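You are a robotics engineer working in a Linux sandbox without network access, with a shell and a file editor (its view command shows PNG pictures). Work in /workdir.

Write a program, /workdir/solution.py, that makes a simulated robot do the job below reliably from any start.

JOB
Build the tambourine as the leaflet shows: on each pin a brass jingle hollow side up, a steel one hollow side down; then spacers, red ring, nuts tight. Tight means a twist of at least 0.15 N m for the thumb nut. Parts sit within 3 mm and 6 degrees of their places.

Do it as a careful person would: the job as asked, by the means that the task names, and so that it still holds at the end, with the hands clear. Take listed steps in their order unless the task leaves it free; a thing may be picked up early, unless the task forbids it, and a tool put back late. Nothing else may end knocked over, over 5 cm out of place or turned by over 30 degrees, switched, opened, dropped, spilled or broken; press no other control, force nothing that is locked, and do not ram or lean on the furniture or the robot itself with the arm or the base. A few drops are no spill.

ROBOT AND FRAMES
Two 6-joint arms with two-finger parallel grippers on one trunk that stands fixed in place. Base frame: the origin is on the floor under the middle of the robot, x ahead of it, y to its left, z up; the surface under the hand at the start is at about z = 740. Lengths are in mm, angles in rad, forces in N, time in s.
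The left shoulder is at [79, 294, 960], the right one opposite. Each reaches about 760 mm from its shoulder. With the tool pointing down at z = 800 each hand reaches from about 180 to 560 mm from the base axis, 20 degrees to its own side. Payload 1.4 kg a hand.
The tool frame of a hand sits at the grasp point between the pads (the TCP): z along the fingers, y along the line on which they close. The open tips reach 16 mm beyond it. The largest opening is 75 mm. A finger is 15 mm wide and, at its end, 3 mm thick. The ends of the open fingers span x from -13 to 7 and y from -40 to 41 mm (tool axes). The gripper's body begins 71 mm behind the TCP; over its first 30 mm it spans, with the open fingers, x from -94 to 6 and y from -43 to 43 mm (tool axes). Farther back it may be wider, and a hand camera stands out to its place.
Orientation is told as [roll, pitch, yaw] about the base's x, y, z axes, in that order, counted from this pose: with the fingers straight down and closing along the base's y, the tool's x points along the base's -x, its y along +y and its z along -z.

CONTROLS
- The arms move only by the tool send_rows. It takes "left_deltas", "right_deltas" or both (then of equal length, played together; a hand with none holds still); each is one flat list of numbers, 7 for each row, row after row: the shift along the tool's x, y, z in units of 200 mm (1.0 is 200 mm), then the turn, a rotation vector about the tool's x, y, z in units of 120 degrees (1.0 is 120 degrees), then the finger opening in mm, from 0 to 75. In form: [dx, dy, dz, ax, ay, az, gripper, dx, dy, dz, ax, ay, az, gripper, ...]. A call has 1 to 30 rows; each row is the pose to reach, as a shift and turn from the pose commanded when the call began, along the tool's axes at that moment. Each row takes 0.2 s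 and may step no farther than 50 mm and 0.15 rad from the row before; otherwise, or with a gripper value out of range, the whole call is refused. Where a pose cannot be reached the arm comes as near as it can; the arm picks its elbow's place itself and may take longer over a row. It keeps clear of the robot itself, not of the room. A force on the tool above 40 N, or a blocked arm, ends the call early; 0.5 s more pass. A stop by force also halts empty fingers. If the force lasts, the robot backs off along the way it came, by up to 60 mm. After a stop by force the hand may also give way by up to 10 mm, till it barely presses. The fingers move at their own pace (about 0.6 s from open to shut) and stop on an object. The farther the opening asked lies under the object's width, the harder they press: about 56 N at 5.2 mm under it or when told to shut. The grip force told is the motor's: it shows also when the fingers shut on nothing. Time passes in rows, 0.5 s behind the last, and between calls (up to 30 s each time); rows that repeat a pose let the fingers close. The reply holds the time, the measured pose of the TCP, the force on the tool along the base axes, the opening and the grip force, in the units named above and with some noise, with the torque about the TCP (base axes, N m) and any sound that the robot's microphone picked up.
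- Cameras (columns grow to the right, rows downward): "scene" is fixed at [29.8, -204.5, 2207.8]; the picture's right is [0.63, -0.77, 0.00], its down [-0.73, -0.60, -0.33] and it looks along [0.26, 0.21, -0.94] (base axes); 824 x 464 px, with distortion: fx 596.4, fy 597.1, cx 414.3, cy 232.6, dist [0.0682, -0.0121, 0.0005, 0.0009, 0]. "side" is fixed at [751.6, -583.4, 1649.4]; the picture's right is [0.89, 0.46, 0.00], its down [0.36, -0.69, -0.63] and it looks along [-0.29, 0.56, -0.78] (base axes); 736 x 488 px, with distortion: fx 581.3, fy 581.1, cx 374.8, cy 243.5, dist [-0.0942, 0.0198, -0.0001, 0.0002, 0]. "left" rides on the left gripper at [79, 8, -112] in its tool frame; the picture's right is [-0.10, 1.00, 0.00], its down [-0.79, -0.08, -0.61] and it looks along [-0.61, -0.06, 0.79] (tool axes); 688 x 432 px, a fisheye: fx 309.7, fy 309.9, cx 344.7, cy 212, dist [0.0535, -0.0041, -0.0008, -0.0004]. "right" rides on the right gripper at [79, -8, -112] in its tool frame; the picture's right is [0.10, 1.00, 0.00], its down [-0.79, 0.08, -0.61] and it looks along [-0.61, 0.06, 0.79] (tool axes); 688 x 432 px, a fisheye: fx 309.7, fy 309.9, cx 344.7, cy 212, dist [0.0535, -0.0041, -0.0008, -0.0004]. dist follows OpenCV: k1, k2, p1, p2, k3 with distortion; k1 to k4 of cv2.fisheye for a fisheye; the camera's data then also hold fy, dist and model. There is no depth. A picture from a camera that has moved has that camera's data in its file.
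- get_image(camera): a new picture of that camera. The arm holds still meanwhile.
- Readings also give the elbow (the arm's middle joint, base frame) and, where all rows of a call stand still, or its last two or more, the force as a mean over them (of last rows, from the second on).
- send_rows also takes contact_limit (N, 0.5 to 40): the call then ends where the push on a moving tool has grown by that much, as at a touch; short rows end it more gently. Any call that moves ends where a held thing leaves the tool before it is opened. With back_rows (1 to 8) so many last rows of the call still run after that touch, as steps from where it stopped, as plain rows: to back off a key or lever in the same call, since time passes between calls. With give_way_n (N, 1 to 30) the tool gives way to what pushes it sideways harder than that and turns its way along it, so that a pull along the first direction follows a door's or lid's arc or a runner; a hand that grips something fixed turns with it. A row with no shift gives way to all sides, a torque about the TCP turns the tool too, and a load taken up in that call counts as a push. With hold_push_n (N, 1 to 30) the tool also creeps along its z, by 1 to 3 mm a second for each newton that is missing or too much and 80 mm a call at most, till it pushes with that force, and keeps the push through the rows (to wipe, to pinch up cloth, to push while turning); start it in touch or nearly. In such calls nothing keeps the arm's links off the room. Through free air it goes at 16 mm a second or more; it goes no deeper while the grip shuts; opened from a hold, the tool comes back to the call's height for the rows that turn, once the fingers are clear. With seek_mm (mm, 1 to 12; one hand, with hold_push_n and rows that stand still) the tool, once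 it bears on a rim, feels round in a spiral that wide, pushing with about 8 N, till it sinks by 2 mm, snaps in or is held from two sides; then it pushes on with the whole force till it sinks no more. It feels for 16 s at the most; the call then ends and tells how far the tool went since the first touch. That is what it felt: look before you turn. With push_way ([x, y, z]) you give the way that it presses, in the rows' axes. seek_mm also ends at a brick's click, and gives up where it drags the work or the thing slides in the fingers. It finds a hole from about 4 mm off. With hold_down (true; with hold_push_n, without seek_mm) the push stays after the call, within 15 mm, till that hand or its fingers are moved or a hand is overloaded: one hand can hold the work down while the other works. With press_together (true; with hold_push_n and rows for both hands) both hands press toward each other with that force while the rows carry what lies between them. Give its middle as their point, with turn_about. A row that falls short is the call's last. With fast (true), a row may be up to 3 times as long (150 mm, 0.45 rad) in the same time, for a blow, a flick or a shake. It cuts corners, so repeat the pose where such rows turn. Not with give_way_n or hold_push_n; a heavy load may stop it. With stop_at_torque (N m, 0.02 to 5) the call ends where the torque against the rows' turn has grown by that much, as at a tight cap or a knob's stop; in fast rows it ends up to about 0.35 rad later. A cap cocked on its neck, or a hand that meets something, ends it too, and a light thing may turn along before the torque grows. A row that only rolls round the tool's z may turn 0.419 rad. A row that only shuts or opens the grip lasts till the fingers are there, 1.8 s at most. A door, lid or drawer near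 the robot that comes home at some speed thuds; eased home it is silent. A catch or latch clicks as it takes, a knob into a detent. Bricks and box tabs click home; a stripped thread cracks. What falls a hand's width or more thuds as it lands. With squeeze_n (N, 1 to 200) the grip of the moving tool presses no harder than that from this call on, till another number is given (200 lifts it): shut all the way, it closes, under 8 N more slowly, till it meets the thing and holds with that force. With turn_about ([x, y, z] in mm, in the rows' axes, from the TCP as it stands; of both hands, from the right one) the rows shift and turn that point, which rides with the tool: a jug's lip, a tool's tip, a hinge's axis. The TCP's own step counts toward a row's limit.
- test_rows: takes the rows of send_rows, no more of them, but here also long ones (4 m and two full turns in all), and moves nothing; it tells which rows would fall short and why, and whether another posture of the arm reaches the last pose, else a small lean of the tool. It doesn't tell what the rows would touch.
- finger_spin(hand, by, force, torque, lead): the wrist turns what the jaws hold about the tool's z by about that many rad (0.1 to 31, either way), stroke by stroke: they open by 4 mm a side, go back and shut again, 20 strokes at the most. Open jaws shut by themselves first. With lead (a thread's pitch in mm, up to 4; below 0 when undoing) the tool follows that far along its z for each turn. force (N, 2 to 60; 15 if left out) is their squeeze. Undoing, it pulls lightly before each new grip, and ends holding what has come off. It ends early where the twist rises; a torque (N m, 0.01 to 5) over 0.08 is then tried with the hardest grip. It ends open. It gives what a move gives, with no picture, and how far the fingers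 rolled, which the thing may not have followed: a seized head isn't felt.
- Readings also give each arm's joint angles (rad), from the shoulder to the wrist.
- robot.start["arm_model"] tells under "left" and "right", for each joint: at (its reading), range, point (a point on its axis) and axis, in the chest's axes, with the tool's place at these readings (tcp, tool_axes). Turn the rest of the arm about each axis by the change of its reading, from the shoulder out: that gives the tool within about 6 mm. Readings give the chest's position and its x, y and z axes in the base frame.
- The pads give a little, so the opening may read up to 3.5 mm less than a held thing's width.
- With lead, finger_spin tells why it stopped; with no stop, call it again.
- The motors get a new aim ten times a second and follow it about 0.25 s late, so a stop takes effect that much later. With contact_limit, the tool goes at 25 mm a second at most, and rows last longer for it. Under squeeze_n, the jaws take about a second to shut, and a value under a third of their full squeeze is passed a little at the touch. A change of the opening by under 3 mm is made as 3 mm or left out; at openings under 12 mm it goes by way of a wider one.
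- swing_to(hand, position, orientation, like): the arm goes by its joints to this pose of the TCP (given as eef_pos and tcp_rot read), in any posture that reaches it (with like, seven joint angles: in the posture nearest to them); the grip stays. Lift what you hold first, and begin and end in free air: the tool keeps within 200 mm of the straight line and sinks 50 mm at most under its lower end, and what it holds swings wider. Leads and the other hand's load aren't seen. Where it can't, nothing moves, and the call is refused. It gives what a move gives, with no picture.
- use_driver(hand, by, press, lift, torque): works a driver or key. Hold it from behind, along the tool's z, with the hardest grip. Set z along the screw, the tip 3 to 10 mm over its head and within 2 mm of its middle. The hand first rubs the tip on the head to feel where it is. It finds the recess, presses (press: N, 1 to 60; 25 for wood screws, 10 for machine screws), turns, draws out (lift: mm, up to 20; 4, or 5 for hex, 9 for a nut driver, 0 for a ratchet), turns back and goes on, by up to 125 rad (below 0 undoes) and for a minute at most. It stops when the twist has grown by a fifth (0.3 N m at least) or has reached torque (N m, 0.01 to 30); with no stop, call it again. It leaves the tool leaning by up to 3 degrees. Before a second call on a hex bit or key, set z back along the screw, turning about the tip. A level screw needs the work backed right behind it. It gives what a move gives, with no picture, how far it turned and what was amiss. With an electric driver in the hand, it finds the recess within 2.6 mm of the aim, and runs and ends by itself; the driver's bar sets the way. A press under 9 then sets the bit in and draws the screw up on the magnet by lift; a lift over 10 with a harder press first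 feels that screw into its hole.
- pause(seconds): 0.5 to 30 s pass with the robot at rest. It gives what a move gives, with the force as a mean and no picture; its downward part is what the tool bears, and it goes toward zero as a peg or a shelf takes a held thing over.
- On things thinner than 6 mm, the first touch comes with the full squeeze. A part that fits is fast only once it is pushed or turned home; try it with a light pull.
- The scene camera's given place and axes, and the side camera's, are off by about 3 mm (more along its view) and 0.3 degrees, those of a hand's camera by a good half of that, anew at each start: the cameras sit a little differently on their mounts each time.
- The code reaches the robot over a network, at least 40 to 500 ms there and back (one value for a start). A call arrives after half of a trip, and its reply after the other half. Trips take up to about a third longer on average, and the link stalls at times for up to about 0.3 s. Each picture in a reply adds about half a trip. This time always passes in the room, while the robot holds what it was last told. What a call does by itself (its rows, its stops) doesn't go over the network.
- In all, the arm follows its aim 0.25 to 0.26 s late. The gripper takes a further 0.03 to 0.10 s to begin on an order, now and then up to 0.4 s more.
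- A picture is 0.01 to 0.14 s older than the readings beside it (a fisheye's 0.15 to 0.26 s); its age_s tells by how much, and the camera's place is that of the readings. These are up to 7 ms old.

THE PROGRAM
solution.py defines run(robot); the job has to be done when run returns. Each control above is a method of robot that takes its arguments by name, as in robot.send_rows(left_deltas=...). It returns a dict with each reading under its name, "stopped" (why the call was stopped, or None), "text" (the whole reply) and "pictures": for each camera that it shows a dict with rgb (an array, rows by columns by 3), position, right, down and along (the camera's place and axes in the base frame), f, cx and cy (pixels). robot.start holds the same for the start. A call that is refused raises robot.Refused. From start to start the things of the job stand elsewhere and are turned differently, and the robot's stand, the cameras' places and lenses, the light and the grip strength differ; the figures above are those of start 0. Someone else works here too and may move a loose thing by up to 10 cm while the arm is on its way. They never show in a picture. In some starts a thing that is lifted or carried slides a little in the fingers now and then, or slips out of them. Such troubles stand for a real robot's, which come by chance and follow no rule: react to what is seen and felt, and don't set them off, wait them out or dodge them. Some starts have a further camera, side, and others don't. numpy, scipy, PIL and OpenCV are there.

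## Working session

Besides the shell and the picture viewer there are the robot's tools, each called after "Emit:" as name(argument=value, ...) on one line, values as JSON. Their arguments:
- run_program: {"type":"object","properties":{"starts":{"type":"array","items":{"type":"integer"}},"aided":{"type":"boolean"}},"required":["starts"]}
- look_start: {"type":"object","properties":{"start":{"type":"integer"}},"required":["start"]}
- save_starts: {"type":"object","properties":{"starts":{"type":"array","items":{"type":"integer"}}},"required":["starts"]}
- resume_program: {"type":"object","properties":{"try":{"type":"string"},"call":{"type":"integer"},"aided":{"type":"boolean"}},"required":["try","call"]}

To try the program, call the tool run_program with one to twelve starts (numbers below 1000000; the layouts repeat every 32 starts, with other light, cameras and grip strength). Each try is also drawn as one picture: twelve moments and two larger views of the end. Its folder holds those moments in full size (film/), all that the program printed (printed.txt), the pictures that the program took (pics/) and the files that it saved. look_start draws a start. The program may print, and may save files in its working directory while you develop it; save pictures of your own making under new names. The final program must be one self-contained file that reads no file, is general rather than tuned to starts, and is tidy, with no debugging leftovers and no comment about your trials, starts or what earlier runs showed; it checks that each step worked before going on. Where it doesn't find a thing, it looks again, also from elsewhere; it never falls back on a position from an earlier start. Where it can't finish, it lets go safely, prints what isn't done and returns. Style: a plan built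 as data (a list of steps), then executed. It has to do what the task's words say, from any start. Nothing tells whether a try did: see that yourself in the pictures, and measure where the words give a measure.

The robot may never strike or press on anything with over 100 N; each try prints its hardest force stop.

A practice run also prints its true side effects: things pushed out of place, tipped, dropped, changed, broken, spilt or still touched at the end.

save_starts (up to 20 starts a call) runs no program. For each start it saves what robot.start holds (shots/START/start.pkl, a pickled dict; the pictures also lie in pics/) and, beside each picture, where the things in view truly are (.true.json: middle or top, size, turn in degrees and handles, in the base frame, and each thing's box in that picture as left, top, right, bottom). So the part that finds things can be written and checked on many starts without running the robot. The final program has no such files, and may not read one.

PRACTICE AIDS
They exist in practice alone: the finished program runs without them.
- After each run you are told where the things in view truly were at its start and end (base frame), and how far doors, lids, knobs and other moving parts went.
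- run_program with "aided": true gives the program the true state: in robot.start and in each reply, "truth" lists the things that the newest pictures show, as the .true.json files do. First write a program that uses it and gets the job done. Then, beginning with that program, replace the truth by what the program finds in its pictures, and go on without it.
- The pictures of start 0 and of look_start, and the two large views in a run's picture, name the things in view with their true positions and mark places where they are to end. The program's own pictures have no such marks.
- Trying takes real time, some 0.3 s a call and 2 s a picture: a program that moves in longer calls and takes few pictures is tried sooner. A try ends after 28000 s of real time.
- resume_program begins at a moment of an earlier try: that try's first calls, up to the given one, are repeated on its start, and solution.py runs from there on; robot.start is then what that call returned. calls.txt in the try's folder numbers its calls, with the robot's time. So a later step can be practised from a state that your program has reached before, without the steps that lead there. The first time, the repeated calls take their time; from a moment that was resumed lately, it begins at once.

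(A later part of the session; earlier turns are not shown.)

```bash
cd /workdir; cat src/40_arm.py
```

```text
# -------------------------------------------------------------------------------------------- arms

SHOULDER, WRIST, FINE = np.array([0, 1, 0, 0, 0, 0]), np.array([0, 0, 0, 0, 1, 1]), [1, 4, 5]


class Arm:
    """One arm. Poses are true ones: the joints' readings are put right by what the camera has shown."""

    FRICTION = np.array([0.009, 0.022, 0.013, 0.012, 0.013, 0.011])
    FLEX = np.array([0, 0.9, 1.8, 10.5, 8, 0]) / 1000
    ZERO_SPREAD = np.array([0.008, 0.008, 0.008, 0.07, 0.07, 0.07])
    RUN_UP = np.array([0.020, 0.050, 0.040, 0.040, 0.030, 0.030])

    def __init__(self, robot, side):
        start = robot.start
        self.robot, self.side = robot, side
        self.chain = Chain(start["arm_model"][side], np.array(start["chest position"]))
        self.shoulder = self.chain.points[0]
        self.zero, self.flex, self.offset = -self.FLEX * self.chain.load(self.chain.rest), self.FLEX, np.zeros(3)
        self.take(start)
        self.aim, self.grip, self.adrift = self.q.copy(), 75.0, True
        view, (p, R) = View(start["pictures"][side]), self.chain.pose(self.q)
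        self.told_mount = self.mount = R.T @ (view.p - p), R.T @ view.R
        self.lags, self.sightings, self.held = [], [], None
        self.lens = view
        view.p, view.R = self.mount
        for body in gripper_bodies(45):
            view.cover(view.free, body, 5)

    def take(self, reply):
        """Note a reply's readings. The tool's place is read more finely than the joints, and refines them."""
        q = np.array(reply[self.side + "_joint angles"])[Chain.USED]
        p, _, rates = self.chain.jacobian(q)
        rates = rates[:3]
        self.q = q + rates.T @ np.linalg.solve(rates @ rates.T + 1e3 * np.eye(3), reply[self.side + "_eef_pos"] - p)
        self.opening = reply[self.side + "_opening"]
        self.force, self.torque = (np.array(reply[self.side + key]) for key in ("_force", "_torque"))
        CLOCK[0] = reply["clock"]  # DEV
        return reply

    def true(self, q):
        """The joints' true angles at these readings: their zeros are off, and they bend under the arm's weight."""
        return q + self.zero + self.flex * self.chain.load(q)

    def pose(self, q=None):
        p, R = self.chain.pose(self.true(self.q if q is None else q))
        return p + self.offset, R

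    def skeleton(self, q):
        """The tool's true position and axes, and the joints' true places."""
        p, R, joints, _ = self.chain.frames(self.true(q))
        return p + self.offset, R, joints + self.offset

    def rates(self, q, local=np.zeros(3)):
        """How far a point of the tool moves for each radian of each joint."""
        return self.chain.jacobian(self.true(q), local)[2][:3]

    def point(self, local, q=None):
        p, R = self.pose(q)
        return p + local @ R.T

    def facing(self, heading):
        """An easy posture with the arm pointing this way and the fingers down."""
        more = wrap(heading - bearing(self.chain.points[3] - self.shoulder)) * self.chain.axes[0, 2]
        return np.array([self.chain.rest[0] + more, 0.4, 1.65, 1.09, np.pi / 2, 0])

    def joints_for(self, p, R, near=None, margin=0.03):
        """Readings at which the tool truly has this pose, or None if it is out of reach."""
        near = self.facing(bearing(p - self.shoulder)) if near is None else near
        true, miss = self.chain.solve(p - self.offset, R, self.true(near), -0.2)
        q = 2 * true - self.true(true)
        q += true - self.true(q)
        inside = (q > self.chain.range[:, 0] + margin).all() and (q < self.chain.range[:, 1] - margin).all()
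        return q if miss < 0.5 and inside else None

    def at_ease(self, p, R, margin):
        """Readings for a pose from which the hand can also go straight up and a little outward, or None."""
        q = self.joints_for(p, R, margin=margin)
        beyond = p + 25 * UP + 22 * ray(bearing(p - self.shoulder))
        return q if q is not None and self.joints_for(beyond, R, q) is not None else None

    def lag(self, q, way):
        """How far each joint stays behind its aim after turning this way; with no way, its sag."""
        sides = []
        for sign in (1, -1):
            total, weight = 0.03 * sign * self.FRICTION, np.full(6, 0.03)
            for age, (where, ways, lag) in enumerate(self.lags[::-1]):
                share = (ways == sign) * 0.95 ** age * (np.exp(-norm(where[1:5] - q[1:5]) / 0.12) + 0.02)
                total, weight = total + share * lag, weight + share
            sides.append(total / weight)
        return np.where(way > 0, sides[0], np.where(way < 0, sides[1], (sides[0] + sides[1]) / 2))

    def play(self, aims, grip=None, **options):
        """Send joint aims as rows. Steps too long for one row are split."""
        self.grip = self.grip if grip is None else float(np.clip(grip, 0, 75))
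        low, high = self.chain.range.T
        rows, last = [], self.aim
        for aim in np.clip(aims, low + 0.003, high - 0.003):
            (p0, R0), (p1, R1) = self.chain.pose(last), self.chain.pose(aim)
            parts = int(max(norm(p1 - p0) / 46, norm(turn_of(R0.T @ R1)) / 0.143) / (2.8 if "fast" in options else 1)) + 1
            rows += [last + (aim - last) * k / parts for k in range(1, parts + 1)]
            last = aim
        while rows:
            count = len(rows) if len(rows) <= 30 else min(30, len(rows) - 16)
            (p0, R0), deltas = self.chain.pose(self.aim), []
            for aim in rows[:count]:
                p, R = self.chain.pose(aim)
                deltas += [*(R0.T @ (p - p0) / 200), *(turn_of(R0.T @ R) / np.radians(120)), self.grip]
            reply = self.take(self.robot.send_rows(**{self.side + "_deltas": [float(d) for d in deltas]}, **options))
            self.aim, rows = aim, rows[count:]
            if reply["stopped"] or "out of reach" in reply["text"]:
                self.aim, self.adrift = self.q.copy(), True
                say("ADRIFT", self.side, reply["stopped"], repr(reply["text"][-300:]))  # DEV
                if "left the tool" in (reply["stopped"] or ""):
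                    self.held = None
                if reply["stopped"] and "torque grew" not in reply["stopped"]:
                    raise Trouble(f"the {self.side} hand stopped: {reply['stopped']}")
                break
        return reply

    def anchor(self):
        """In free air, make the commanded pose known again after a call that left it unknown."""
        if self.adrift:
            self.aim = self.q.copy()
            p, R = self.chain.pose(self.aim)
            self.take(self.robot.swing_to(
                hand=self.side, position=p.tolist(), like=np.insert(self.aim, 2, 0).tolist(),
                orientation=Rotation.from_matrix(R @ FINGERS_DOWN).as_euler("xyz").tolist()))
            self.adrift = False

    def follow(self, path, grip=None, settle=4, **options):
        """Run along joint waypoints, leading each joint by its friction; then ease the leads off."""
        path = np.array([self.q, *path])
        steps, goal = np.diff(path, axis=0), path[-1]
        forth, back, sag = (self.lag(goal, np.full(6, way)) for way in (1, -1, 0))
        way, aims = np.zeros(6), []
        for index, step in enumerate(steps):
            ahead = path[min(index + 3, len(steps))] - path[index]
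            way = np.where((np.abs(ahead) > 0.002) & (ahead * step > 0), np.sign(step), way)
            aims.append(path[index + 1] + np.where(way > 0, forth, np.where(way < 0, back, sag)))
        self.way, self.lead = way, aims[-1]
        return self.play(aims + ([aims[-1]] * settle + [goal + sag] if settle else []), grip, **options)

    def line(self, p, R, step, start=None):
        """Joint waypoints along the straight line to a pose."""
        q = self.q if start is None else start
        p0, R0 = self.pose(q)
        swing = turn_of(R0.T @ R)
        count = int(max(norm(p - p0) / step, norm(swing) / 0.12)) + 1
        path = []
        for k in range(1, count + 1):
            q = self.joints_for(p0 + (p - p0) * k / count, R0 @ turn(swing * k / count), q, 0)
            if q is None:
                raise Trouble(f"the {self.side} hand cannot reach {np.round(p)}")
            path.append(q)
        return path

    def upward(self, q, by, step=35.0):
        """Joint waypoints straight up; where the arm is at its stretch, the shoulder alone lifts the hand."""
        count, path = int(by / step) + 1, []
        for _ in range(count):
            p, R = self.pose(q)
            straight = self.joints_for(p + by / count * UP, R, q)
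            if straight is None or norm(straight - q) > 0.4:
                straight = q + SHOULDER * by / count / self.rates(q)[2, 1]
            q = straight
            path.append(q)
        return path

    def move(self, p, R, step=35.0, **options):
        """Go straight to a pose."""
        return self.follow(self.line(p, R, step), **options)

    def rise(self, by, step=35.0, **options):
        return self.follow(self.upward(self.q, by, step), **{"settle": 0, **options})

    def circle(self, centre, by, shift, step=0.13):
        """Joint waypoints that turn the hand clockwise about an upright axis while that shifts, as far as they can."""
        (p, R), count, path = self.pose(), int(abs(by) / step) + 1, [self.q]
        for k in range(1, count + 1):
            swing = turn(-by * k / count * UP)
            q = self.joints_for(centre + swing @ (p - centre) + shift * k / count, swing @ R, path[-1], 0.05)
            if q is None:
                break
            path.append(q)
        return path[1:]

    def route(self, goal):
        """Joint waypoints that rise clear of the parts, cross over and come down on the goal."""
        if self.adrift:
            if self.pose()[0][2] < CROSSING - 30:
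                self.rise(CROSSING - 20 - self.pose()[0][2])
            self.anchor()
        (p0, R0), (p1, R1) = self.pose(), self.pose(goal)
        if gap(p0, p1) < 30 and norm(turn_of(R0.T @ R1)) < 0.3 and p0[2] > p1[2] - 10:
            return [self.q + (goal - self.q) * k / 2 for k in (1, 2)]
        up = self.upward(self.q, CROSSING - p0[2], 40) if p0[2] < CROSSING - 10 else [self.q]
        down = self.upward(goal, CROSSING - p1[2], 30)[::-1] if p1[2] < CROSSING - 10 else []
        start, end = up[-1], (down + [goal])[0]
        count = int(max(norm(p1 - p0) / 40, np.abs(end - start).max() / 0.125)) + 1
        return up + [start + (end - start) * k / count for k in range(1, count)] + down + [goal]

    def reach(self, p, R):
        goal = self.joints_for(p, R)
        if goal is None:
            raise Trouble(f"the {self.side} hand cannot reach {np.round(p)}")
        return goal

    def travel(self, p, R, **options):
        """Go to a pose over the top of everything."""
        return self.follow(self.route(self.reach(p, R)), **options)

    def approach(self, p, R, drop=25.0, learn=True, **options):
        """Come down on a pose slowly, every joint after a run-up of its own, so that its lag is known."""
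        goal = self.reach(p, R)
        rates = self.rates(goal)
        back = self.upward(goal, drop)[-1] - goal
        signs = np.where(np.abs(back) > self.RUN_UP / 2, np.sign(back), 0)
        ways = [np.where(signs, signs, way) for way in itertools.product((1, -1), repeat=6)]
        back = min((way * np.maximum(np.abs(back), self.RUN_UP) for way in ways),
                   key=lambda back: norm(rates @ back - drop * UP))
        reply = self.follow(self.route(goal + back) + [goal + back * k / 7 for k in range(7, -1, -1)], **options)
        if learn and not self.adrift:
            self.lags = self.lags[-40:] + [(goal, self.way, self.lead - self.q)]
        say("  approach", self.side, (self.q - goal) * 1000, self.pose()[0] - p)  # DEV
        return reply

    def swing_onto(self, local, target, joints=FINE):
        """Joint angles that bring points of the tool nearest to their targets by these joints alone."""
        q, points = self.q.copy(), np.atleast_2d(local)
        weight = np.tile([1, 1, 0.3], len(points))
        for _ in range(4):
            rates = np.vstack([self.rates(q, point)[:, joints] for point in points])
            q[joints] += np.linalg.lstsq(rates * weight[:, None], (target - self.point(local, q)).ravel() * weight,
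                                         rcond=None)[0]
        return q

    def shift(self, change, rows=1, hold=4, relax=True):
        """Turn some joints by so much and leave the others at rest in the middle of their friction."""
        rest = self.q + self.lag(self.q, 0 * change)
        rest = np.clip(self.aim, rest - 0.4 * self.FRICTION, rest + 0.4 * self.FRICTION)
        led = np.where(change, self.q + self.lag(self.q, np.sign(change)), rest)
        aims = [led + change * k / rows for k in range(1, rows + 1)] + [led + change] * hold
        return self.play(aims + [np.where(change, self.q + change + self.lag(self.q, 0 * change), rest)] * relax)

    def line_up(self, local, target):
        """Turn the wrist till the shoulder's arc leads points of the tool through their targets."""
        for slack in (0.3, 0.45, 0.6, 0.8):
            change = (self.swing_onto(local, target) - self.q) * WRIST
            rates = np.array([self.rates(self.q, point) for point in np.atleast_2d(local)])
            misses = rates @ change
            if norm(misses - rates[..., 1] * misses[:, 2].mean() / rates[:, 2, 1].mean(), axis=1).max() < slack:
                break
            change *= np.abs(change) * norm(rates, axis=1).max(0) > 0.2
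            before = self.q  # DEV
            self.shift(change)
            say("      nudge", change[4:] * 1000, (self.q - before) * 1000)  # DEV

    def dip(self, local, height, relax=False):
        """Bring a point of the tool to this height by the shoulder alone; what stops it is pressed lightly."""
        by = height - self.point(local)[2]
        return self.shift(SHOULDER * by / self.rates(self.q, local)[2, 1], int(abs(by) / 6) + 1, 2, relax)

    def set_grip(self, opening, rows=5, **options):
        return self.play([self.aim] * rows, opening, **options)

    def look(self):
        """A picture from the hand, with the camera's true place and the gripper blanked out."""
        reply = self.robot.get_image(camera=self.side)
        view = View(reply["pictures"][self.side])
        view.truth, view.told = reply.get("truth"), (view.p, view.R)  # DEV
        view.q = self.q
        view.tool = p, R = self.pose()
        view.p, view.R = p + R @ self.mount[0], R @ self.mount[1]
        for body in gripper_bodies(self.opening):
            view.cover(view.free, body @ R.T + p, 5)
        return view

    def would_see(self, points, p, R):
        """Which of the points the camera shows past the gripper with the tool at this pose."""
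        return sample(self.lens.free, self.lens.pixels((points - p) @ R)[None])[0] > 0.5

    def crowding(self, q, opening, obstacles):
        """How deep (mm) the hand would come into the room's bounds or into upright cylinders (x, y, radius, top)."""
        p, R, joints = self.skeleton(q)
        half, wide = opening / 2, max(opening / 2 + 25, 45)
        side = [(7, half, 17), (-5, half + 3, 17), (7, half + 7, 0), (-20, half + 7, 0), (7, half + 14, -25),
                (-41, half + 14, -25), (8, wide, -63), (-94, wide, -63), (93, 22, -103)]
        body = np.vstack([side, np.multiply(side, [1, -1, 1])]) @ R.T + p
        x, y, z = np.vstack([body, joints[3] + [45, 45, 0], joints[4] + [35, 35, 0], joints[4] - [35, 0, 0]]).T
        depth = [TABLE + 5 - z[[8, 17]], (200 - x) * (z > 800) * (np.abs(y) < 430),
                 0.2 * (y - 600), 0.2 * (x - 725 - 0.5 * (z - TABLE))]
        for ox, oy, radius, top in obstacles:
            depth.append(np.minimum(radius + 7 - np.hypot(x - ox, y - oy), top + 5 - z))
        return sum(max(0.0, part.max()) for part in depth)

    def calibrate(self, landmarks):
        """Fit the arm's zeros, bending and place and the camera's mount to the sightings of flat-lying rings.

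        landmarks maps a name to (Pose, spread of its place in mm). However far the wrist's zeros are off, the
        fingertips are read about right in an easy posture. Gives the refined poses and each sighting's misfit.
        """
        names = [name for name in landmarks if any(name == sighting[0] for sighting in self.sightings)]
        slack = np.diag([0.0015, 0.0015, 0.004, 0.8, 0.8, 0.4]) ** 2
        whiten = [np.linalg.cholesky(np.linalg.inv(np.linalg.inv(pose.weight + 1e-4 * np.eye(6)) + slack)).T
                  for _, _, pose in self.sightings]
        easy = self.facing(-0.2 * np.sign(self.shoulder[1]))
        easy_load, *loads = (self.chain.load(q) for q in [easy] + [view.q for _, view, _ in self.sightings])
        spread = np.r_[self.ZERO_SPREAD, 0.35 * self.FLEX, [1.6] * 3, [0.003] * 3, 5, 5, 4,
                       np.ravel([[landmarks[name][1]] * 2 + [0.1] for name in names])]

        def unpack(x):
            v = x * spread
            flex = self.FLEX + v[6:12]
            zero = v[:6] - 0.5 * flex * easy_load
            offset = v[18:21] + self.chain.pose(easy)[0] - self.chain.pose(easy + zero + flex * easy_load)[0]
            mount = self.told_mount[0] + v[12:15], turn(v[15:18]) @ self.told_mount[1]
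            places = {n: Pose(landmarks[n][0].t + [*m[:2], 0], turn(m[2] * UP) @ landmarks[n][0].R)
                      for n, m in zip(names, v[21:].reshape(-1, 3))}
            return zero, flex, offset, mount, places

        def misses(x):
            zero, flex, offset, mount, places = unpack(x)
            out = []
            for (name, view, pose), white, load in zip(self.sightings, whiten, loads):
                p, R = self.chain.pose(view.q + zero + flex * load)
                into = view.R @ (R @ mount[1]).T
                t = view.p + into @ (places[name].t - p - offset - R @ mount[0])
                out.append(white @ np.r_[turn_of(into @ places[name].R @ pose.R.T), t - pose.t])
            return np.reshape(out, (-1, 6))

        x, weights = np.zeros(len(spread)), 1.0
        for _ in range(2):
            x = least_squares(lambda x: np.r_[x, (weights * misses(x)).ravel()], x, max_nfev=6).x
            weights = (1 + (misses(x) / 2.5) ** 2) ** -0.5
        self.zero, self.flex, self.offset, self.mount, places = unpack(x)
        return places, norm(misses(x), axis=1)
```

```bash
cd /workdir; cat src/50_bench.py
```

```text
# ------------------------------------------------------------------ knowing where everything lies

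MIDDLE = np.array([500.0, 50.0, TABLE])
SURE = {"pin ring": 0.45, "red ring": 0.4, "brass jingle": 0.4, "steel jingle": 0.55, "spacer": 0.55, "nut": 0.62}
ROUGH = [0.06, 0.06, 0.06, 20, 20, 20]


def level(pose):
    """The pose of a ring laid flat on the table."""
    return Pose(at_height(pose.t, TABLE), turn(pose.yaw * UP))


def turned_like(pose, yaw, period):
    """The pose turned about its axis by whole periods to come nearest to this yaw."""
    pose.R = pose.R @ turn((yaw + wrap(pose.yaw - yaw, period) - pose.yaw) * UP)
    return pose


def support(pose, votes):
    """The weight of the votes (yaw, weight) that have a ring's studs or wide holes where this pose has them."""
    return sum(weight for yaw, weight in votes if abs(wrap(yaw - pose.yaw, 3 * POST_STEP)) < POST_STEP / 2)


def voted(pose, votes):
    return max((Pose(pose.t, pose.R @ turn(k * POST_STEP * UP)) for k in (0, 1, -1)),
               key=lambda trial: support(trial, votes))


class Bench:
    """The two arms and what their cameras and the fixed ones know of the work top."""

    def __init__(self, robot):
        self.robot = robot
        self.left, self.right = Arm(robot, "left"), Arm(robot, "right")
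        self.cameras = [name for name in ("scene", "side") if name in robot.start["pictures"]]
        self.loose = {kind: [] for kind in LOOKS}
        self.views, self.landmarks = [], {}
        self.ring, self.ring_lost, self.capped = None, False, False
        self.fitted = [[] for _ in range(9)]

    def park(self, arm):
        side = np.sign(arm.shoulder[1])
        place = np.array([210, 420 * side, 960])
        if norm(arm.pose()[0] - place) > 40:
            arm.travel(place, attitude(0.5 * side, 0), settle=0)

    def note(self, view, centre=MIDDLE, reach=750.0, kinds=LOOKS):
        """Add the loose things that a picture shows to those known."""
        for kind in kinds:
            for place, _ in spot(view, kind, centre, reach, SURE[kind]):
                built_in = self.ring and "ring" not in kind and abs(gap(place, self.ring.t) - BOLT_CIRCLE) < 18
                if not built_in:
                    self.forget(kind, place)
                    self.loose[kind].append(place)
        self.views = self.views[-7:] + [view]

    def forget(self, kind, place):
        apart = 150 if "ring" in kind else 30
        self.loose[kind] = [known for known in self.loose[kind] if gap(known, place) > apart]

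    def overview(self):
        """Look over the whole top with the fixed cameras, the arms out of their way."""
        for arm in (self.left, self.right):
            self.park(arm)
        self.loose, self.views = {kind: [] for kind in LOOKS}, []
        for camera in self.cameras[::-1]:
            reply = self.robot.get_image(camera=camera)
            view = View(reply["pictures"][camera])
            for arm in (self.left, self.right):
                p, R, joints = arm.skeleton(arm.q)
                hand = p - 90 * R[:, 2]
                for a, b, size in ((*joints[1:3], 45), (*joints[2:4], 45), (joints[3], hand, 70),
                                   (hand, p, 55), (hand, p + R @ arm.mount[0], 30)):
                    corners = size * np.array(list(itertools.product((1, -1), repeat=3)))
                    view.cover(view.free, np.vstack([a + corners, b + corners]), 1)
            self.note(view)
        say("overview", {k: np.round(v)[:, :2].tolist() for k, v in self.loose.items() if v})  # DEV

    def look_down(self, arm, place, height=930.0):
        """A picture of a place from high up, from as near as the hand can come."""
        way = place - arm.shoulder
        for radius in np.arange(min(norm(way[:2]) + 10, 560), 150, -30):
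            for lean in (0, 0.2, 0.4):
                p, R = at_height(arm.shoulder + radius * ray(bearing(way)), height), attitude(bearing(way), lean)
                q = arm.joints_for(p, R, margin=0.08)
                if q is not None and arm.crowding(q, 75, []) < 3:
                    arm.travel(p, R)
                    return arm.look()
        raise Trouble(f"the {arm.side} hand cannot look at {np.round(place)}")

    def sweep(self, arm, enough):
        """Search the arm's side of the top with its own camera till enough is found."""
        side = np.sign(arm.shoulder[1])
        for x, y in ((300, 300), (330, 80), (310, 520), (520, 450), (560, 250), (500, 50)):
            if enough():
                return
            place = np.array([x, y * side, TABLE])
            self.note(self.look_down(arm, place), place, 260.0)

    def find(self, arm, kind):
        """The nearest loose thing of a kind; if none is known it is looked for."""
        if not self.loose[kind]:
            self.overview()
            self.sweep(arm, lambda: self.loose[kind])
        if not self.loose[kind]:
            raise Trouble(f"no loose {kind} is to be seen")
        return min(self.loose[kind], key=lambda place: gap(place, arm.shoulder))

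    def obstacles(self, around, skip=None):
        """Upright cylinders (x, y, radius, top) for what stands near a place, but for the thing at `skip`."""
        found = []
        for kind, places in self.loose.items():
            for place in places:
                if kind in PARTS:
                    found.append((*place[:2], PARTS[kind].radius, TABLE + PARTS[kind].stored + PARTS[kind].half))
                elif skip is None or gap(place, skip) > 30:
                    found += [(*point[:2], 12, TABLE + BLACK_HEIGHT)
                              for point in place + BOLT_CIRCLE * ray(np.arange(24) * np.pi / 12)]
        if self.ring and (skip is None or gap(self.ring.t, skip) > 30):
            found += [(*self.ring.post(index, 0)[:2], 5, TABLE + (STUD_TOP if index in STUDS else PIN_TOP))
                      for index in range(9)]
        return [one for one in found if gap(one, around) < 200 and (skip is None or gap(one, skip) > 12)]

    def room(self, ignore=()):
        """Grid points of the top and the width of bare mat round each; the discs in `ignore` count as bare."""
        bare = 0
        for view in self.views:
            mat, free, points = plan_view(view, view.colours["mat"], np.array([400, 200]), TABLE + 4, 400, 4.0)
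            steep = norm(points - view.p, axis=2) < 1.8 * (view.p[2] - TABLE)
            bare = bare | ((mat * free > 0.4) & steep)
        bare = cv2.medianBlur(bare.astype(np.uint8), 3)
        for x, y, radius, _ in self.obstacles(np.array([350, 150])) + self.obstacles(np.array([350, 400])):
            bare[np.hypot(points[..., 0] - x, points[..., 1] - y) < radius] = 0
        for place, radius in ignore:
            bare[norm(points[..., :2] - place[:2], axis=2) < radius] = 1
        return points, 4 * cv2.distanceTransform(bare, cv2.DIST_L2, 5)

    def ring_model(self):
        """Outline, colour test and marks by which the tambourine shows at this stage."""
        bare = 23.0 if any(self.fitted[index] for index in PINS) else 14.0
        posts = [index for index in (STUDS if self.capped else range(9)) if "nut" not in self.fitted[index]]
        hidden = [(BOLT_CIRCLE * ray(index * POST_STEP) + (PARTS[kind].seat + PARTS[kind].half) * UP,
                   PARTS[kind].radius + 3) for index in range(9) for kind in self.fitted[index]]
        if self.capped:
            top = RED_SEAT + RED_HEIGHT
            return (ring_outline(RED_SEAT, top, RED_BEVEL, [disc for disc in hidden if disc[0][2] > top]), red_edge,
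                    lambda view, pose: post_marks(view, pose, posts) + hole_marks(view, pose, PINS, top))
        return ring_outline(hidden=hidden), black_edge, lambda view, pose: post_marks(view, pose, posts, bare)

    def seated_marks(self, view):
        """The middles of the topmost parts on the posts, as marks for the fit."""
        marks = []
        for index, kinds in enumerate(self.fitted):
            for kind in kinds[-1:]:
                seat = BOLT_CIRCLE * ray(index * POST_STEP) + PARTS[kind].seat * UP
                seen = see_part(view, kind, Pose(self.ring.place(seat)), [0.01, 0.01, 0.01, 3, 3, 0.5], (6, 4, 3, 2))
                if seen.share > 0.6 and seen.count > 20:
                    marks.append(([seat] * 2, [view.pixels(seen.t)] * 2, np.eye(2), [2.0] * 2))
        return marks

    def see_ring(self, view, covered=False):
        """The tambourine's pose in a hand's picture; it has to be about where it was."""
        outline, test, marks = self.ring_model()
        fixed = self.seated_marks(view) if covered else []
        spread = [0.003, 0.003, 0.03, 5, 5, 3.5 if covered or self.capped else 0.8]
        pose = fit(view, outline, test, self.ring, spread, (9, 5, 3, 2, 2), extra=marks, fixed=fixed)
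        found = len(marks(view, pose)) + len(fixed)
        say("    ring", round(pose.share, 2), pose.count, found, pose.t - self.ring.t, turn_of(pose.R @ self.ring.R.T) * 57.3)  # DEV
        if pose.share < 0.55 or pose.count + 5 * len(fixed) < 20 or found < 1:
            self.ring_lost = True
            raise Trouble("the tambourine is not where it was")
        self.ring = level(pose)
        return pose

    def sight(self, view, kind, near, spread):
        """A ring's pose in a hand's picture, wherever it lies near a place, and how sure its turn is."""
        built = kind == "pin ring"
        outline, test, marks = self.ring_model() if built else (RED_OUTLINE, red_edge, hole_marks)
        for place, _ in spot(view, "red ring" if built and self.capped else kind, near, 140.0, 0.12)[:2]:
            pose = fit(view, ring_outline() if built and not self.capped else outline, test, Pose(place), spread,
                       (22, 14, 8, 4, 3))
            if built:
                pose, sure = turn_to_posts(view, pose, STUDS if self.capped else range(9),
                                           23.0 if any(self.fitted) else 14.0)
                pose, sure = turned_like(pose, self.ring.yaw if self.ring else 0, 3 * POST_STEP), sure / 14
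            else:
                pose, sure = turn_to_holes(view, pose)
            pose = fit(view, outline, test, pose, spread, (3, 2, 2), extra=marks)
            say("  sight", kind, round(pose.share, 2), pose.count, round(sure, 1), pose.t, turn_of(pose.R)[:2] * 57.3, round(np.degrees(pose.yaw), 1))  # DEV
            if pose.share > 0.55 and pose.count > 45:
                return pose, sure
        return None, 0.0

    def viewpoints(self, arm, centre):
        """Varied poses from which the hand's camera sees much of a ring."""
        rim = centre + BOLT_CIRCLE * ray(np.arange(18) * np.pi / 9)
        facing, poses = bearing(centre - arm.shoulder), []
        for turned, lean, height in ((0, 0, 880), (1.1, 0, 825), (-1.1, 0, 825), (0, 0.55, 830), (0.6, 0.3, 860),
                                     (-0.6, 0.3, 860), (0, 0, 820)):
            options = []
            for back, more in itertools.product(range(-60, 300, 30), (0, 0.2, 0.4)):
                R = attitude(facing + turned, lean + more)
                p = at_height(centre - back * ray(facing) + 30 * ray(facing + turned), height)
                q = arm.joints_for(p, R, margin=0.12)
                if q is not None and arm.crowding(q, 75, []) < 3:
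                    options.append((arm.would_see(rim, p, R).sum() - gap(p, centre) / 40 - 5 * more, back, more, p, R))
            if options and max(options)[0] > 4:
                poses.append(max(options)[3:])
        return poses

    def sightings(self, arm, kind, place):
        """Look at a ring from one side after another; gives each picture, the pose in it, and how sure its turn is."""
        for p, R in self.viewpoints(arm, place):
            if arm.joints_for(p, R) is not None:
                arm.approach(p, R, grip=75)
                view = arm.look()
                seen, sure = self.sight(view, kind, place, ROUGH)
                if sure > 0.6:
                    yield view, seen, sure

    def study(self, arm, count, spread):
        """Look at the pin ring from several sides, which gives both its pose and the arm's true geometry."""
        place = self.ring.t if self.ring else self.find(arm, "pin ring")
        name, pose, votes = len(self.landmarks), None, []
        for view, seen, sure in self.sightings(arm, "pin ring", place):
            self.landmarks.setdefault(name, (Pose(place, level(seen).R), spread))
            votes.append((seen.yaw, sure))
            arm.sightings.append((name, view, turned_like(seen, self.landmarks[name][0].yaw, POST_STEP)))
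            places, misfits = arm.calibrate(self.landmarks)
            pose = places[name]
            say("   misfits", misfits, pose.t - place)  # DEV
            if misfits.max() > 16 or gap(pose.t, place) > 10 + 3 * spread:
                del arm.sightings[-len(votes):]
                arm.calibrate(self.landmarks)
                votes = []
                break
            if len(votes) == count:
                break
        if len(votes) < 2:
            self.loose["pin ring"] = []
            raise Trouble("the pin ring is not where it was seen")
        say("studied", arm.side, pose.t, np.degrees(pose.yaw), arm.zero * 1000, arm.offset)  # DEV
        return voted(pose, votes)

    def locate(self, arm, kind, place):
        """A ring's pose from the hand's pictures, as many as it takes to be sure of its turn."""
        votes = []
        for _, seen, sure in self.sightings(arm, kind, place):
            votes.append((seen.yaw, sure))
            pose = voted(level(seen), votes)
            if support(pose, votes) > 1.2 + 0.5 * sum(sure for _, sure in votes):
                break
        if not votes:
            self.loose[kind] = []
            raise Trouble(f"the {kind} is not where it was seen")
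        return pose
```

```bash
cd /workdir; cat src/60_job.py
```

```text
# ------------------------------------------------------------------------------- handling small parts

PAD = np.array([-1.0, 0.0, 10.0])  # the point between the fingertips at which parts are held
LEANS = np.arange(0, 0.99, 0.06)
WIDE = 9, 7, 5, 3, 2, 2
PECKS = (0, 0), (0, 0), (0, 0), (-1.6, 0), (1.6, 0), (-3.2, 0), (3.2, 0), (0, 1.3), (0, -1.3)


def tip_drop(R):
    """How far the lowest corner of the fingertips lies below the point at which parts are held."""
    return max(-R[2] @ (np.array([x, 0, 17]) - PAD) for x in (-5, 7))


def hand_at(part, origin, R):
    """The tool's place for holding a part that lies with its origin there, the fingertips clear of the ground."""
    return origin + max(0.0, tip_drop(R) - part.room) * UP - R @ PAD


def jaws_for(part):
    return min(2 * part.radius + 24, 70)


def lean_of(R):
    return np.arccos(np.clip(abs(R[2, 2]), 0, 1))


def within(frame, pose):
    """A pose told in the frame (position, axes)."""
    return Pose(frame[1].T @ (pose.t - frame[0]), frame[1].T @ pose.R)


def carried(frame, pose):
    """The base frame's pose of what has this pose in the frame (position, axes)."""
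    return Pose(frame[0] + frame[1] @ pose.t, frame[1] @ pose.R)


def see_part(view, kind, prior, spread, reaches, eye=False, start=None):
    marks = (lambda view, pose: eye_marks(view, pose, *EYES[kind])) if eye else None
    return fit(view, part_outline(kind), EDGES[kind], prior, spread, reaches, start, marks)


def see_lying(view, kind, origin, slack):
    """The pose of a part that lies flat near this origin, its distance from the camera unsure by the slack."""
    sight, best = (origin - view.p) / norm(origin - view.p), Pose(origin)
    for deeper in (0, 1.5, -1.5):
        start = Pose(origin + deeper * slack * sight)
        trial = see_part(view, kind, start, [0.01, 0.01, 0.01, slack, slack, slack], WIDE)
        best = trial if trial.share > best.share + 0.05 else best
        if best.share > 0.85:
            break
    return best


def see_in_hand(view, kind, held):
    """The pose in the tool's frame of a part that was held so; it may have slid or turned between the fingers."""
    down, view = -view.tool[1][2], view.told_in(view.tool)

    def seen_from(start, spread):
        pose = see_part(view, kind, start, [0.02, spread / 30, 0.02, spread, 0.4, spread], (4, 3, 2, 2), True)
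        eye = eye_marks(view, pose, *EYES[kind])
        pose.share += 0.4 * bool(eye and norm(eye[0][1][0] - view.pixels(pose.place(EYES[kind][0] * UP))) < 1)
        return pose

    best = first = seen_from(held, 0.7)
    if first.share < 0.85:
        for slide, tilt in itertools.product((0, 2.5, -2.5, 5, -5, 8), (0, -0.15, 0.15, -0.35, 0.35)):
            trial = seen_from(Pose(held.t + slide * down, turn([0, tilt, 0]) @ held.R), 1.5)
            trial.share -= 0.3 * abs(tilt)
            best = trial if trial.share > max(best.share, first.share + 0.2) else best
    return best


class Handwork(Bench):
    """Taking, putting down and threading jingles, spacers and nuts."""

    def __init__(self, robot):
        super().__init__(robot)
        self.depth_error = {kind: 0.0 for kind in PARTS}

    def other(self, arm):
        return self.left if arm is self.right else self.right

    def grasp_attitude(self, arm, part, origin, lean, opening):
        """The best attitude with this lean for taking or putting down a part, or None."""
        facing, around, options = bearing(origin - arm.shoulder), self.obstacles(origin, origin), []
        for turned in np.arange(-1.8, 1.81, 0.2):
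            R = attitude(facing + turned, lean)
            q = arm.at_ease(hand_at(part, origin, R), R, 0.12)
            if q is not None:
                options.append((arm.crowding(q, opening, around) + abs(turned), turned, R))
        return min(options)[2] if options and min(options)[0] < 14 else None

    def post_attitude(self, arm, kind, index, lean):
        """The best attitude with this lean for putting a part on a post, or None."""
        part = PARTS[kind]
        origin = self.ring.post(index, part.tip - part.mouth)
        rim = self.ring.t + BOLT_CIRCLE * ray(np.arange(36) * np.pi / 18) + BLACK_HEIGHT * UP
        worth = np.exp(-norm(rim - origin, axis=1) / 120)
        facing, around, options = bearing(origin - arm.shoulder), self.obstacles(origin, origin), []
        for turned in np.arange(-1.8, 1.81, 0.15):
            R = attitude(facing + turned, lean)
            p = origin - R @ PAD
            q = arm.at_ease(p - 10 * UP, R, 0.2)
            if q is not None:
                roll = norm(np.linalg.pinv(arm.rates(q, PAD)[:, FINE])[2, :2])
                cost = (arm.crowding(q, 2 * part.radius + 10, around) + 60 * roll
                        - 0.5 * worth @ arm.would_see(rim, p + 20 * UP, R) - 3 * turned * (kind == "nut"))
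                options += [(cost, turned, R)] if roll < 0.05 else []
        return min(options)[2] if options and min(options)[0] < 8 else None

    def least_lean(self, arm, kind, place, index=None):
        """The most upright attitude for taking a part that also serves for putting it on a post, or None."""
        part = PARTS[kind]
        for lean in LEANS:
            R = self.grasp_attitude(arm, part, at_height(place, TABLE + part.stored), lean, jaws_for(part))
            if R is not None and (index is None or self.post_attitude(arm, kind, index, lean) is not None):
                return R
        return None

    def fetch(self, arm, kind, place, index=None):
        """Pick up the part that lies near a place."""
        part = PARTS[kind]
        opening, origin = jaws_for(part), at_height(place, TABLE + part.stored)
        self.park(self.other(arm))
        for _ in range(4):
            R = self.least_lean(arm, kind, origin, index)
            if R is None:
                raise Trouble(f"the {kind} at {np.round(place)} is out of reach")
            arm.follow(arm.route(arm.upward(arm.reach(hand_at(part, origin, R), R), 35)[-1]), grip=75)
            view = arm.look()
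            self.forget(kind, place)
            self.note(view, origin, 130.0, [kind])
            near = [known for known in self.loose[kind] if gap(known, origin) < 130]
            if not near:
                raise Trouble(f"the {kind} is not where it was seen")
            place = min(near, key=lambda known: gap(known, origin))
            seen = see_lying(view, kind, at_height(place, origin[2]), 7.0)
            t = truth_of(view, kind, origin)  # DEV
            say("  fetch", arm.side, kind, np.round(place[:2]), "lean", round(lean_of(R), 2), round(seen.share, 2), seen.count, seen.t - at_height(place, origin[2]), t and seen.t - t["centre"])  # DEV
            moved, origin = gap(place, origin), seen.t if seen.share > 0.4 else at_height(place, origin[2])
            if moved < 20:
                break
        for slack in (2.0, 2.4, 2.8, 3.2):
            arm.approach(hand_at(part, origin, R), R, grip=opening)
            seen = see_lying(arm.look(), kind, origin, 4.0)
            say("  around", round(seen.share, 2), seen.count, seen.t - origin, arm.pose()[0] - hand_at(part, seen.t, R))  # DEV
            if seen.share < 0.35:
                arm.rise(30, 10)
                raise Trouble(f"the {kind} does not show between the fingers")
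            origin = seen.t
            if np.abs(arm.pose()[0] - hand_at(part, origin, R)).max() < slack:
                break
        held = within(arm.pose(), Pose(origin))
        arm.set_grip(0, squeeze_n=40)
        say("  closed", arm.opening, held.t)  # DEV
        if abs(arm.opening - 2 * part.radius + 1) > 3:
            arm.set_grip(opening)
            arm.rise(30, 10)
            raise Trouble(f"the fingers missed the {kind}")
        arm.held = kind, Pose(held.t * [1, 0, 1], held.R)
        self.forget(kind, place)
        arm.rise(16, 6)

    def let_go(self, arm, by=12.0):
        """Open the fingers a little and draw the hand away upward."""
        arm.shift(np.zeros(6), hold=0)
        arm.set_grip(arm.opening + by, 4)
        arm.held = None
        arm.rise(30, 10)

    def free_place(self, near, keep_off=()):
        """A bare place for a small part, close to a place, where the left hand reaches straight down."""
        points, room = self.room()
        cost = norm(points[..., :2] - near[:2], axis=2) + 20 * np.clip(50 - room, 0, None)
        cost += 20 * np.clip(norm(points[..., :2] - self.left.shoulder[:2], axis=2) - 430, 0, None)
        cost += 20 * np.clip(300 - points[..., 0], 0, None) + 20 * np.clip(points[..., 1] - 520, 0, None)
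        for centre in keep_off:
            cost += 20 * np.clip(165 - norm(points[..., :2] - centre[:2], axis=2), 0, None)
        return at_height(points[np.unravel_index(cost.argmin(), cost.shape)], TABLE)

    def put_down(self, arm, place):
        """Stand the small part that the hand holds on the mat."""
        kind, held = arm.held
        origin = at_height(place, TABLE + PARTS[kind].fallen)
        R = self.grasp_attitude(arm, PARTS[kind], origin, lean_of(held.R), 2 * PARTS[kind].radius + 12)
        if R is None:
            raise Trouble(f"the {kind} cannot be put down at {np.round(place)}")
        arm.approach(origin + 5 * UP - R @ held.t, R)
        arm.dip(held.t, origin[2] - 2)
        self.loose[kind].append(at_height(arm.point(held.t), TABLE))
        self.let_go(arm)

    def ring_past(self, arm, view):
        """The tambourine's pose from a picture in which the held part hides some of it."""
        part, held = PARTS[arm.held[0]], carried(view.tool, arm.held[1])
        view.cover(view.free, held.place(np.vstack([
            (part.radius + 1) * ray(np.arange(12) * np.pi / 6) + z * UP for z in (-part.half - 1, part.half + 2)])), 2)
        return self.see_ring(view)

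    def measure(self, arm, index):
        """From one picture: the held part's mouth (tool frame), the post's tip, and the line of sight."""
        view = arm.look()
        kind, held = arm.held[0], see_in_hand(view, *arm.held)
        say("    held", round(held.share, 2), held.count, held.t, turn_of(view.tool[1] @ held.R)[:2] * 57.3)  # DEV
        if held.share < 0.35:
            raise Trouble(f"the {kind} does not show between the fingers")
        arm.held = kind, held
        seen, ring = carried(view.tool, held), self.ring_past(arm, view)
        mouth = seen.place(PARTS[kind].mouth * UP)
        sight = (mouth - view.p) / norm(mouth - view.p)
        a, b = truth_of(view, kind, mouth), truth_of(view, "pin ring", mouth)  # DEV
        record(arm=arm.side, kind=kind, index=index, call=CALLS[0], p=view.p, R=view.R, tool=view.tool, opening=arm.opening, seen=seen, ring=ring, fitted=[list(f) for f in self.fitted], a=a, b=b, capped=self.capped)  # DEV
        if a and b and gap(a["centre"], mouth) < 20:  # DEV
            e = (seen.t - ring.post(index, 0)) - (np.array(a["centre"]) - at_height(b["centre"], 740) - (self.ring.post(index, 0) - self.ring.t))  # DEV
            h = ray(bearing(sight))  # DEV
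            say("    TRUTH", kind, np.array([e @ h, e @ np.cross(UP, h), e[2]]), round(np.degrees(np.arccos(-sight[2]))))  # DEV
        p, R = view.tool
        return R.T @ (mouth + self.depth_error[kind] * sight - p), ring.post(index, PARTS[kind].tip), sight

    def hover(self, arm, index):
        """Hold the part level over a post, so that the wrist alone can line it up. Gives what measure does."""
        kind, held = arm.held
        part = PARTS[kind]
        R = self.post_attitude(arm, kind, index, lean_of(held.R))
        if R is None:
            raise Trouble(f"post {index} is out of reach")
        mouth, tip = held.place(part.mouth * UP), self.ring.post(index, part.tip)
        for _ in range(4):
            touch = arm.reach(tip - R @ mouth, R)
            arm.approach(*arm.pose(touch + SHOULDER * 22 / arm.rates(touch, mouth)[2, 1]), drop=15)
            mouth, tip, sight = self.measure(arm, index)
            axis = R @ arm.held[1].R[:, 2]
            say("   hover", (arm.swing_onto(mouth, tip) - arm.q)[FINE] * 1000, arm.point(mouth) - tip)  # DEV
            if axis[2] < np.cos(0.09):
                R = turn(np.cross(axis, UP)) @ R
            elif (np.abs(arm.swing_onto(mouth, tip) - arm.q)[4:] < [0.04, 0.18]).all():
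                break
        return mouth, tip, sight

    def thread(self, arm, index):
        """Bring the held part's hole over the tip of a post and down onto it, feeling about if it bears on it."""
        kind, part, sunk = arm.held[0], PARTS[arm.held[0]], False
        mouth, tip, sight = self.hover(arm, index)
        ahead = ray(bearing(sight))
        aside = np.cross(UP, ahead)
        for forth, across in PECKS:
            arm.line_up(mouth, tip + forth * ahead + across * aside)
            for push in (8, 12):
                arm.dip(mouth, tip[2] - push)
                e = arm.point(mouth) - tip  # DEV
                say("   dip", push, np.array([e @ ahead, e @ aside, e[2]]), arm.force)  # DEV
                if not 1.2 < tip[2] - arm.point(mouth)[2] < part.sink + 0.5:
                    break
            view = arm.look()
            expected = carried(view.tool, arm.held[1])
            seen = see_part(view, kind, expected, [0.02, 0.02, 0.01, 0.7, 0.7, 0.7], (3, 2, 2))
            offset = arm.point(mouth) - self.ring_past(arm, view).post(index, part.tip)
            say("   contact", np.array([offset @ ahead, offset @ aside, offset[2]]), round(seen.share, 2), seen.t - expected.t)  # DEV
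            if offset[2] < -part.sink and abs(offset @ aside) < 2.5 and abs(offset @ ahead) < 4:
                if sunk or (seen.share > 0.4 and norm(seen.t - expected.t) < 1.8):
                    return
                sunk = True
            elif abs(offset[2] / sight[2]) < 4:
                self.depth_error[kind] -= 0.5 * offset[2] * sight[2]
            arm.dip(mouth, tip[2] + 14, relax=True)
            before = mouth
            mouth, tip, sight = self.measure(arm, index)
            sunk &= norm(mouth - before) < 1.5
            if arm.pose()[1][2] @ arm.held[1].R[:, 2] < np.cos(0.14):
                mouth, tip, sight = self.hover(arm, index)
        raise Trouble(f"the {kind} does not go onto post {index}")

    def is_seated(self, arm, kind, index):
        """Whether a picture from the hand shows the part in its place on the post."""
        arm.rise(10, settle=3)
        view = arm.look()
        seat = Pose(self.ring.post(index, PARTS[kind].seat))
        seen = see_part(view, kind, seat, [0.05, 0.05, 0.01, 3, 3, 1.5], WIDE)
        t = truth_of(view, kind, seat.t)  # DEV
        say("  seated", kind, index, round(seen.share, 2), seen.count, seen.t - seat.t, turn_of(seen.R)[:2] * 57.3, t and (t["centre"], t["tilt"], t["foot_top_z"]))  # DEV
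        return seen.share > 0.4 and norm(seen.t - seat.t) < 6

    def take_for(self, kind, index):
        """Pick up a part for a post, with the hand that has to lean less for it."""
        options = []
        for arm in (self.right, self.left) if "jingle" in kind else (self.left,):
            place = self.find(arm, kind)
            R = self.least_lean(arm, kind, place, index)
            if R is not None:
                options.append((lean_of(R) + 0.15 * len(options), arm.side, arm, place))
        if not options:
            raise Trouble(f"no {kind} is within reach")
        arm, place = min(options)[2:]
        self.fetch(arm, kind, place, index)
        return arm

    def slip_on(self, kind, index):
        """Put a jingle or a spacer on a post."""
        arm = self.right if self.right.held else self.left if self.left.held else self.take_for(kind, index)
        self.thread(arm, index)
        if kind == "spacer":
            p, R = arm.pose()
            arm.move(p - 12 * UP, R, 4, settle=1)
        self.let_go(arm)
        if not self.is_seated(arm, kind, index):
            raise Trouble(f"the {kind} is not on post {index}")
        self.fitted[index].append(kind)
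```

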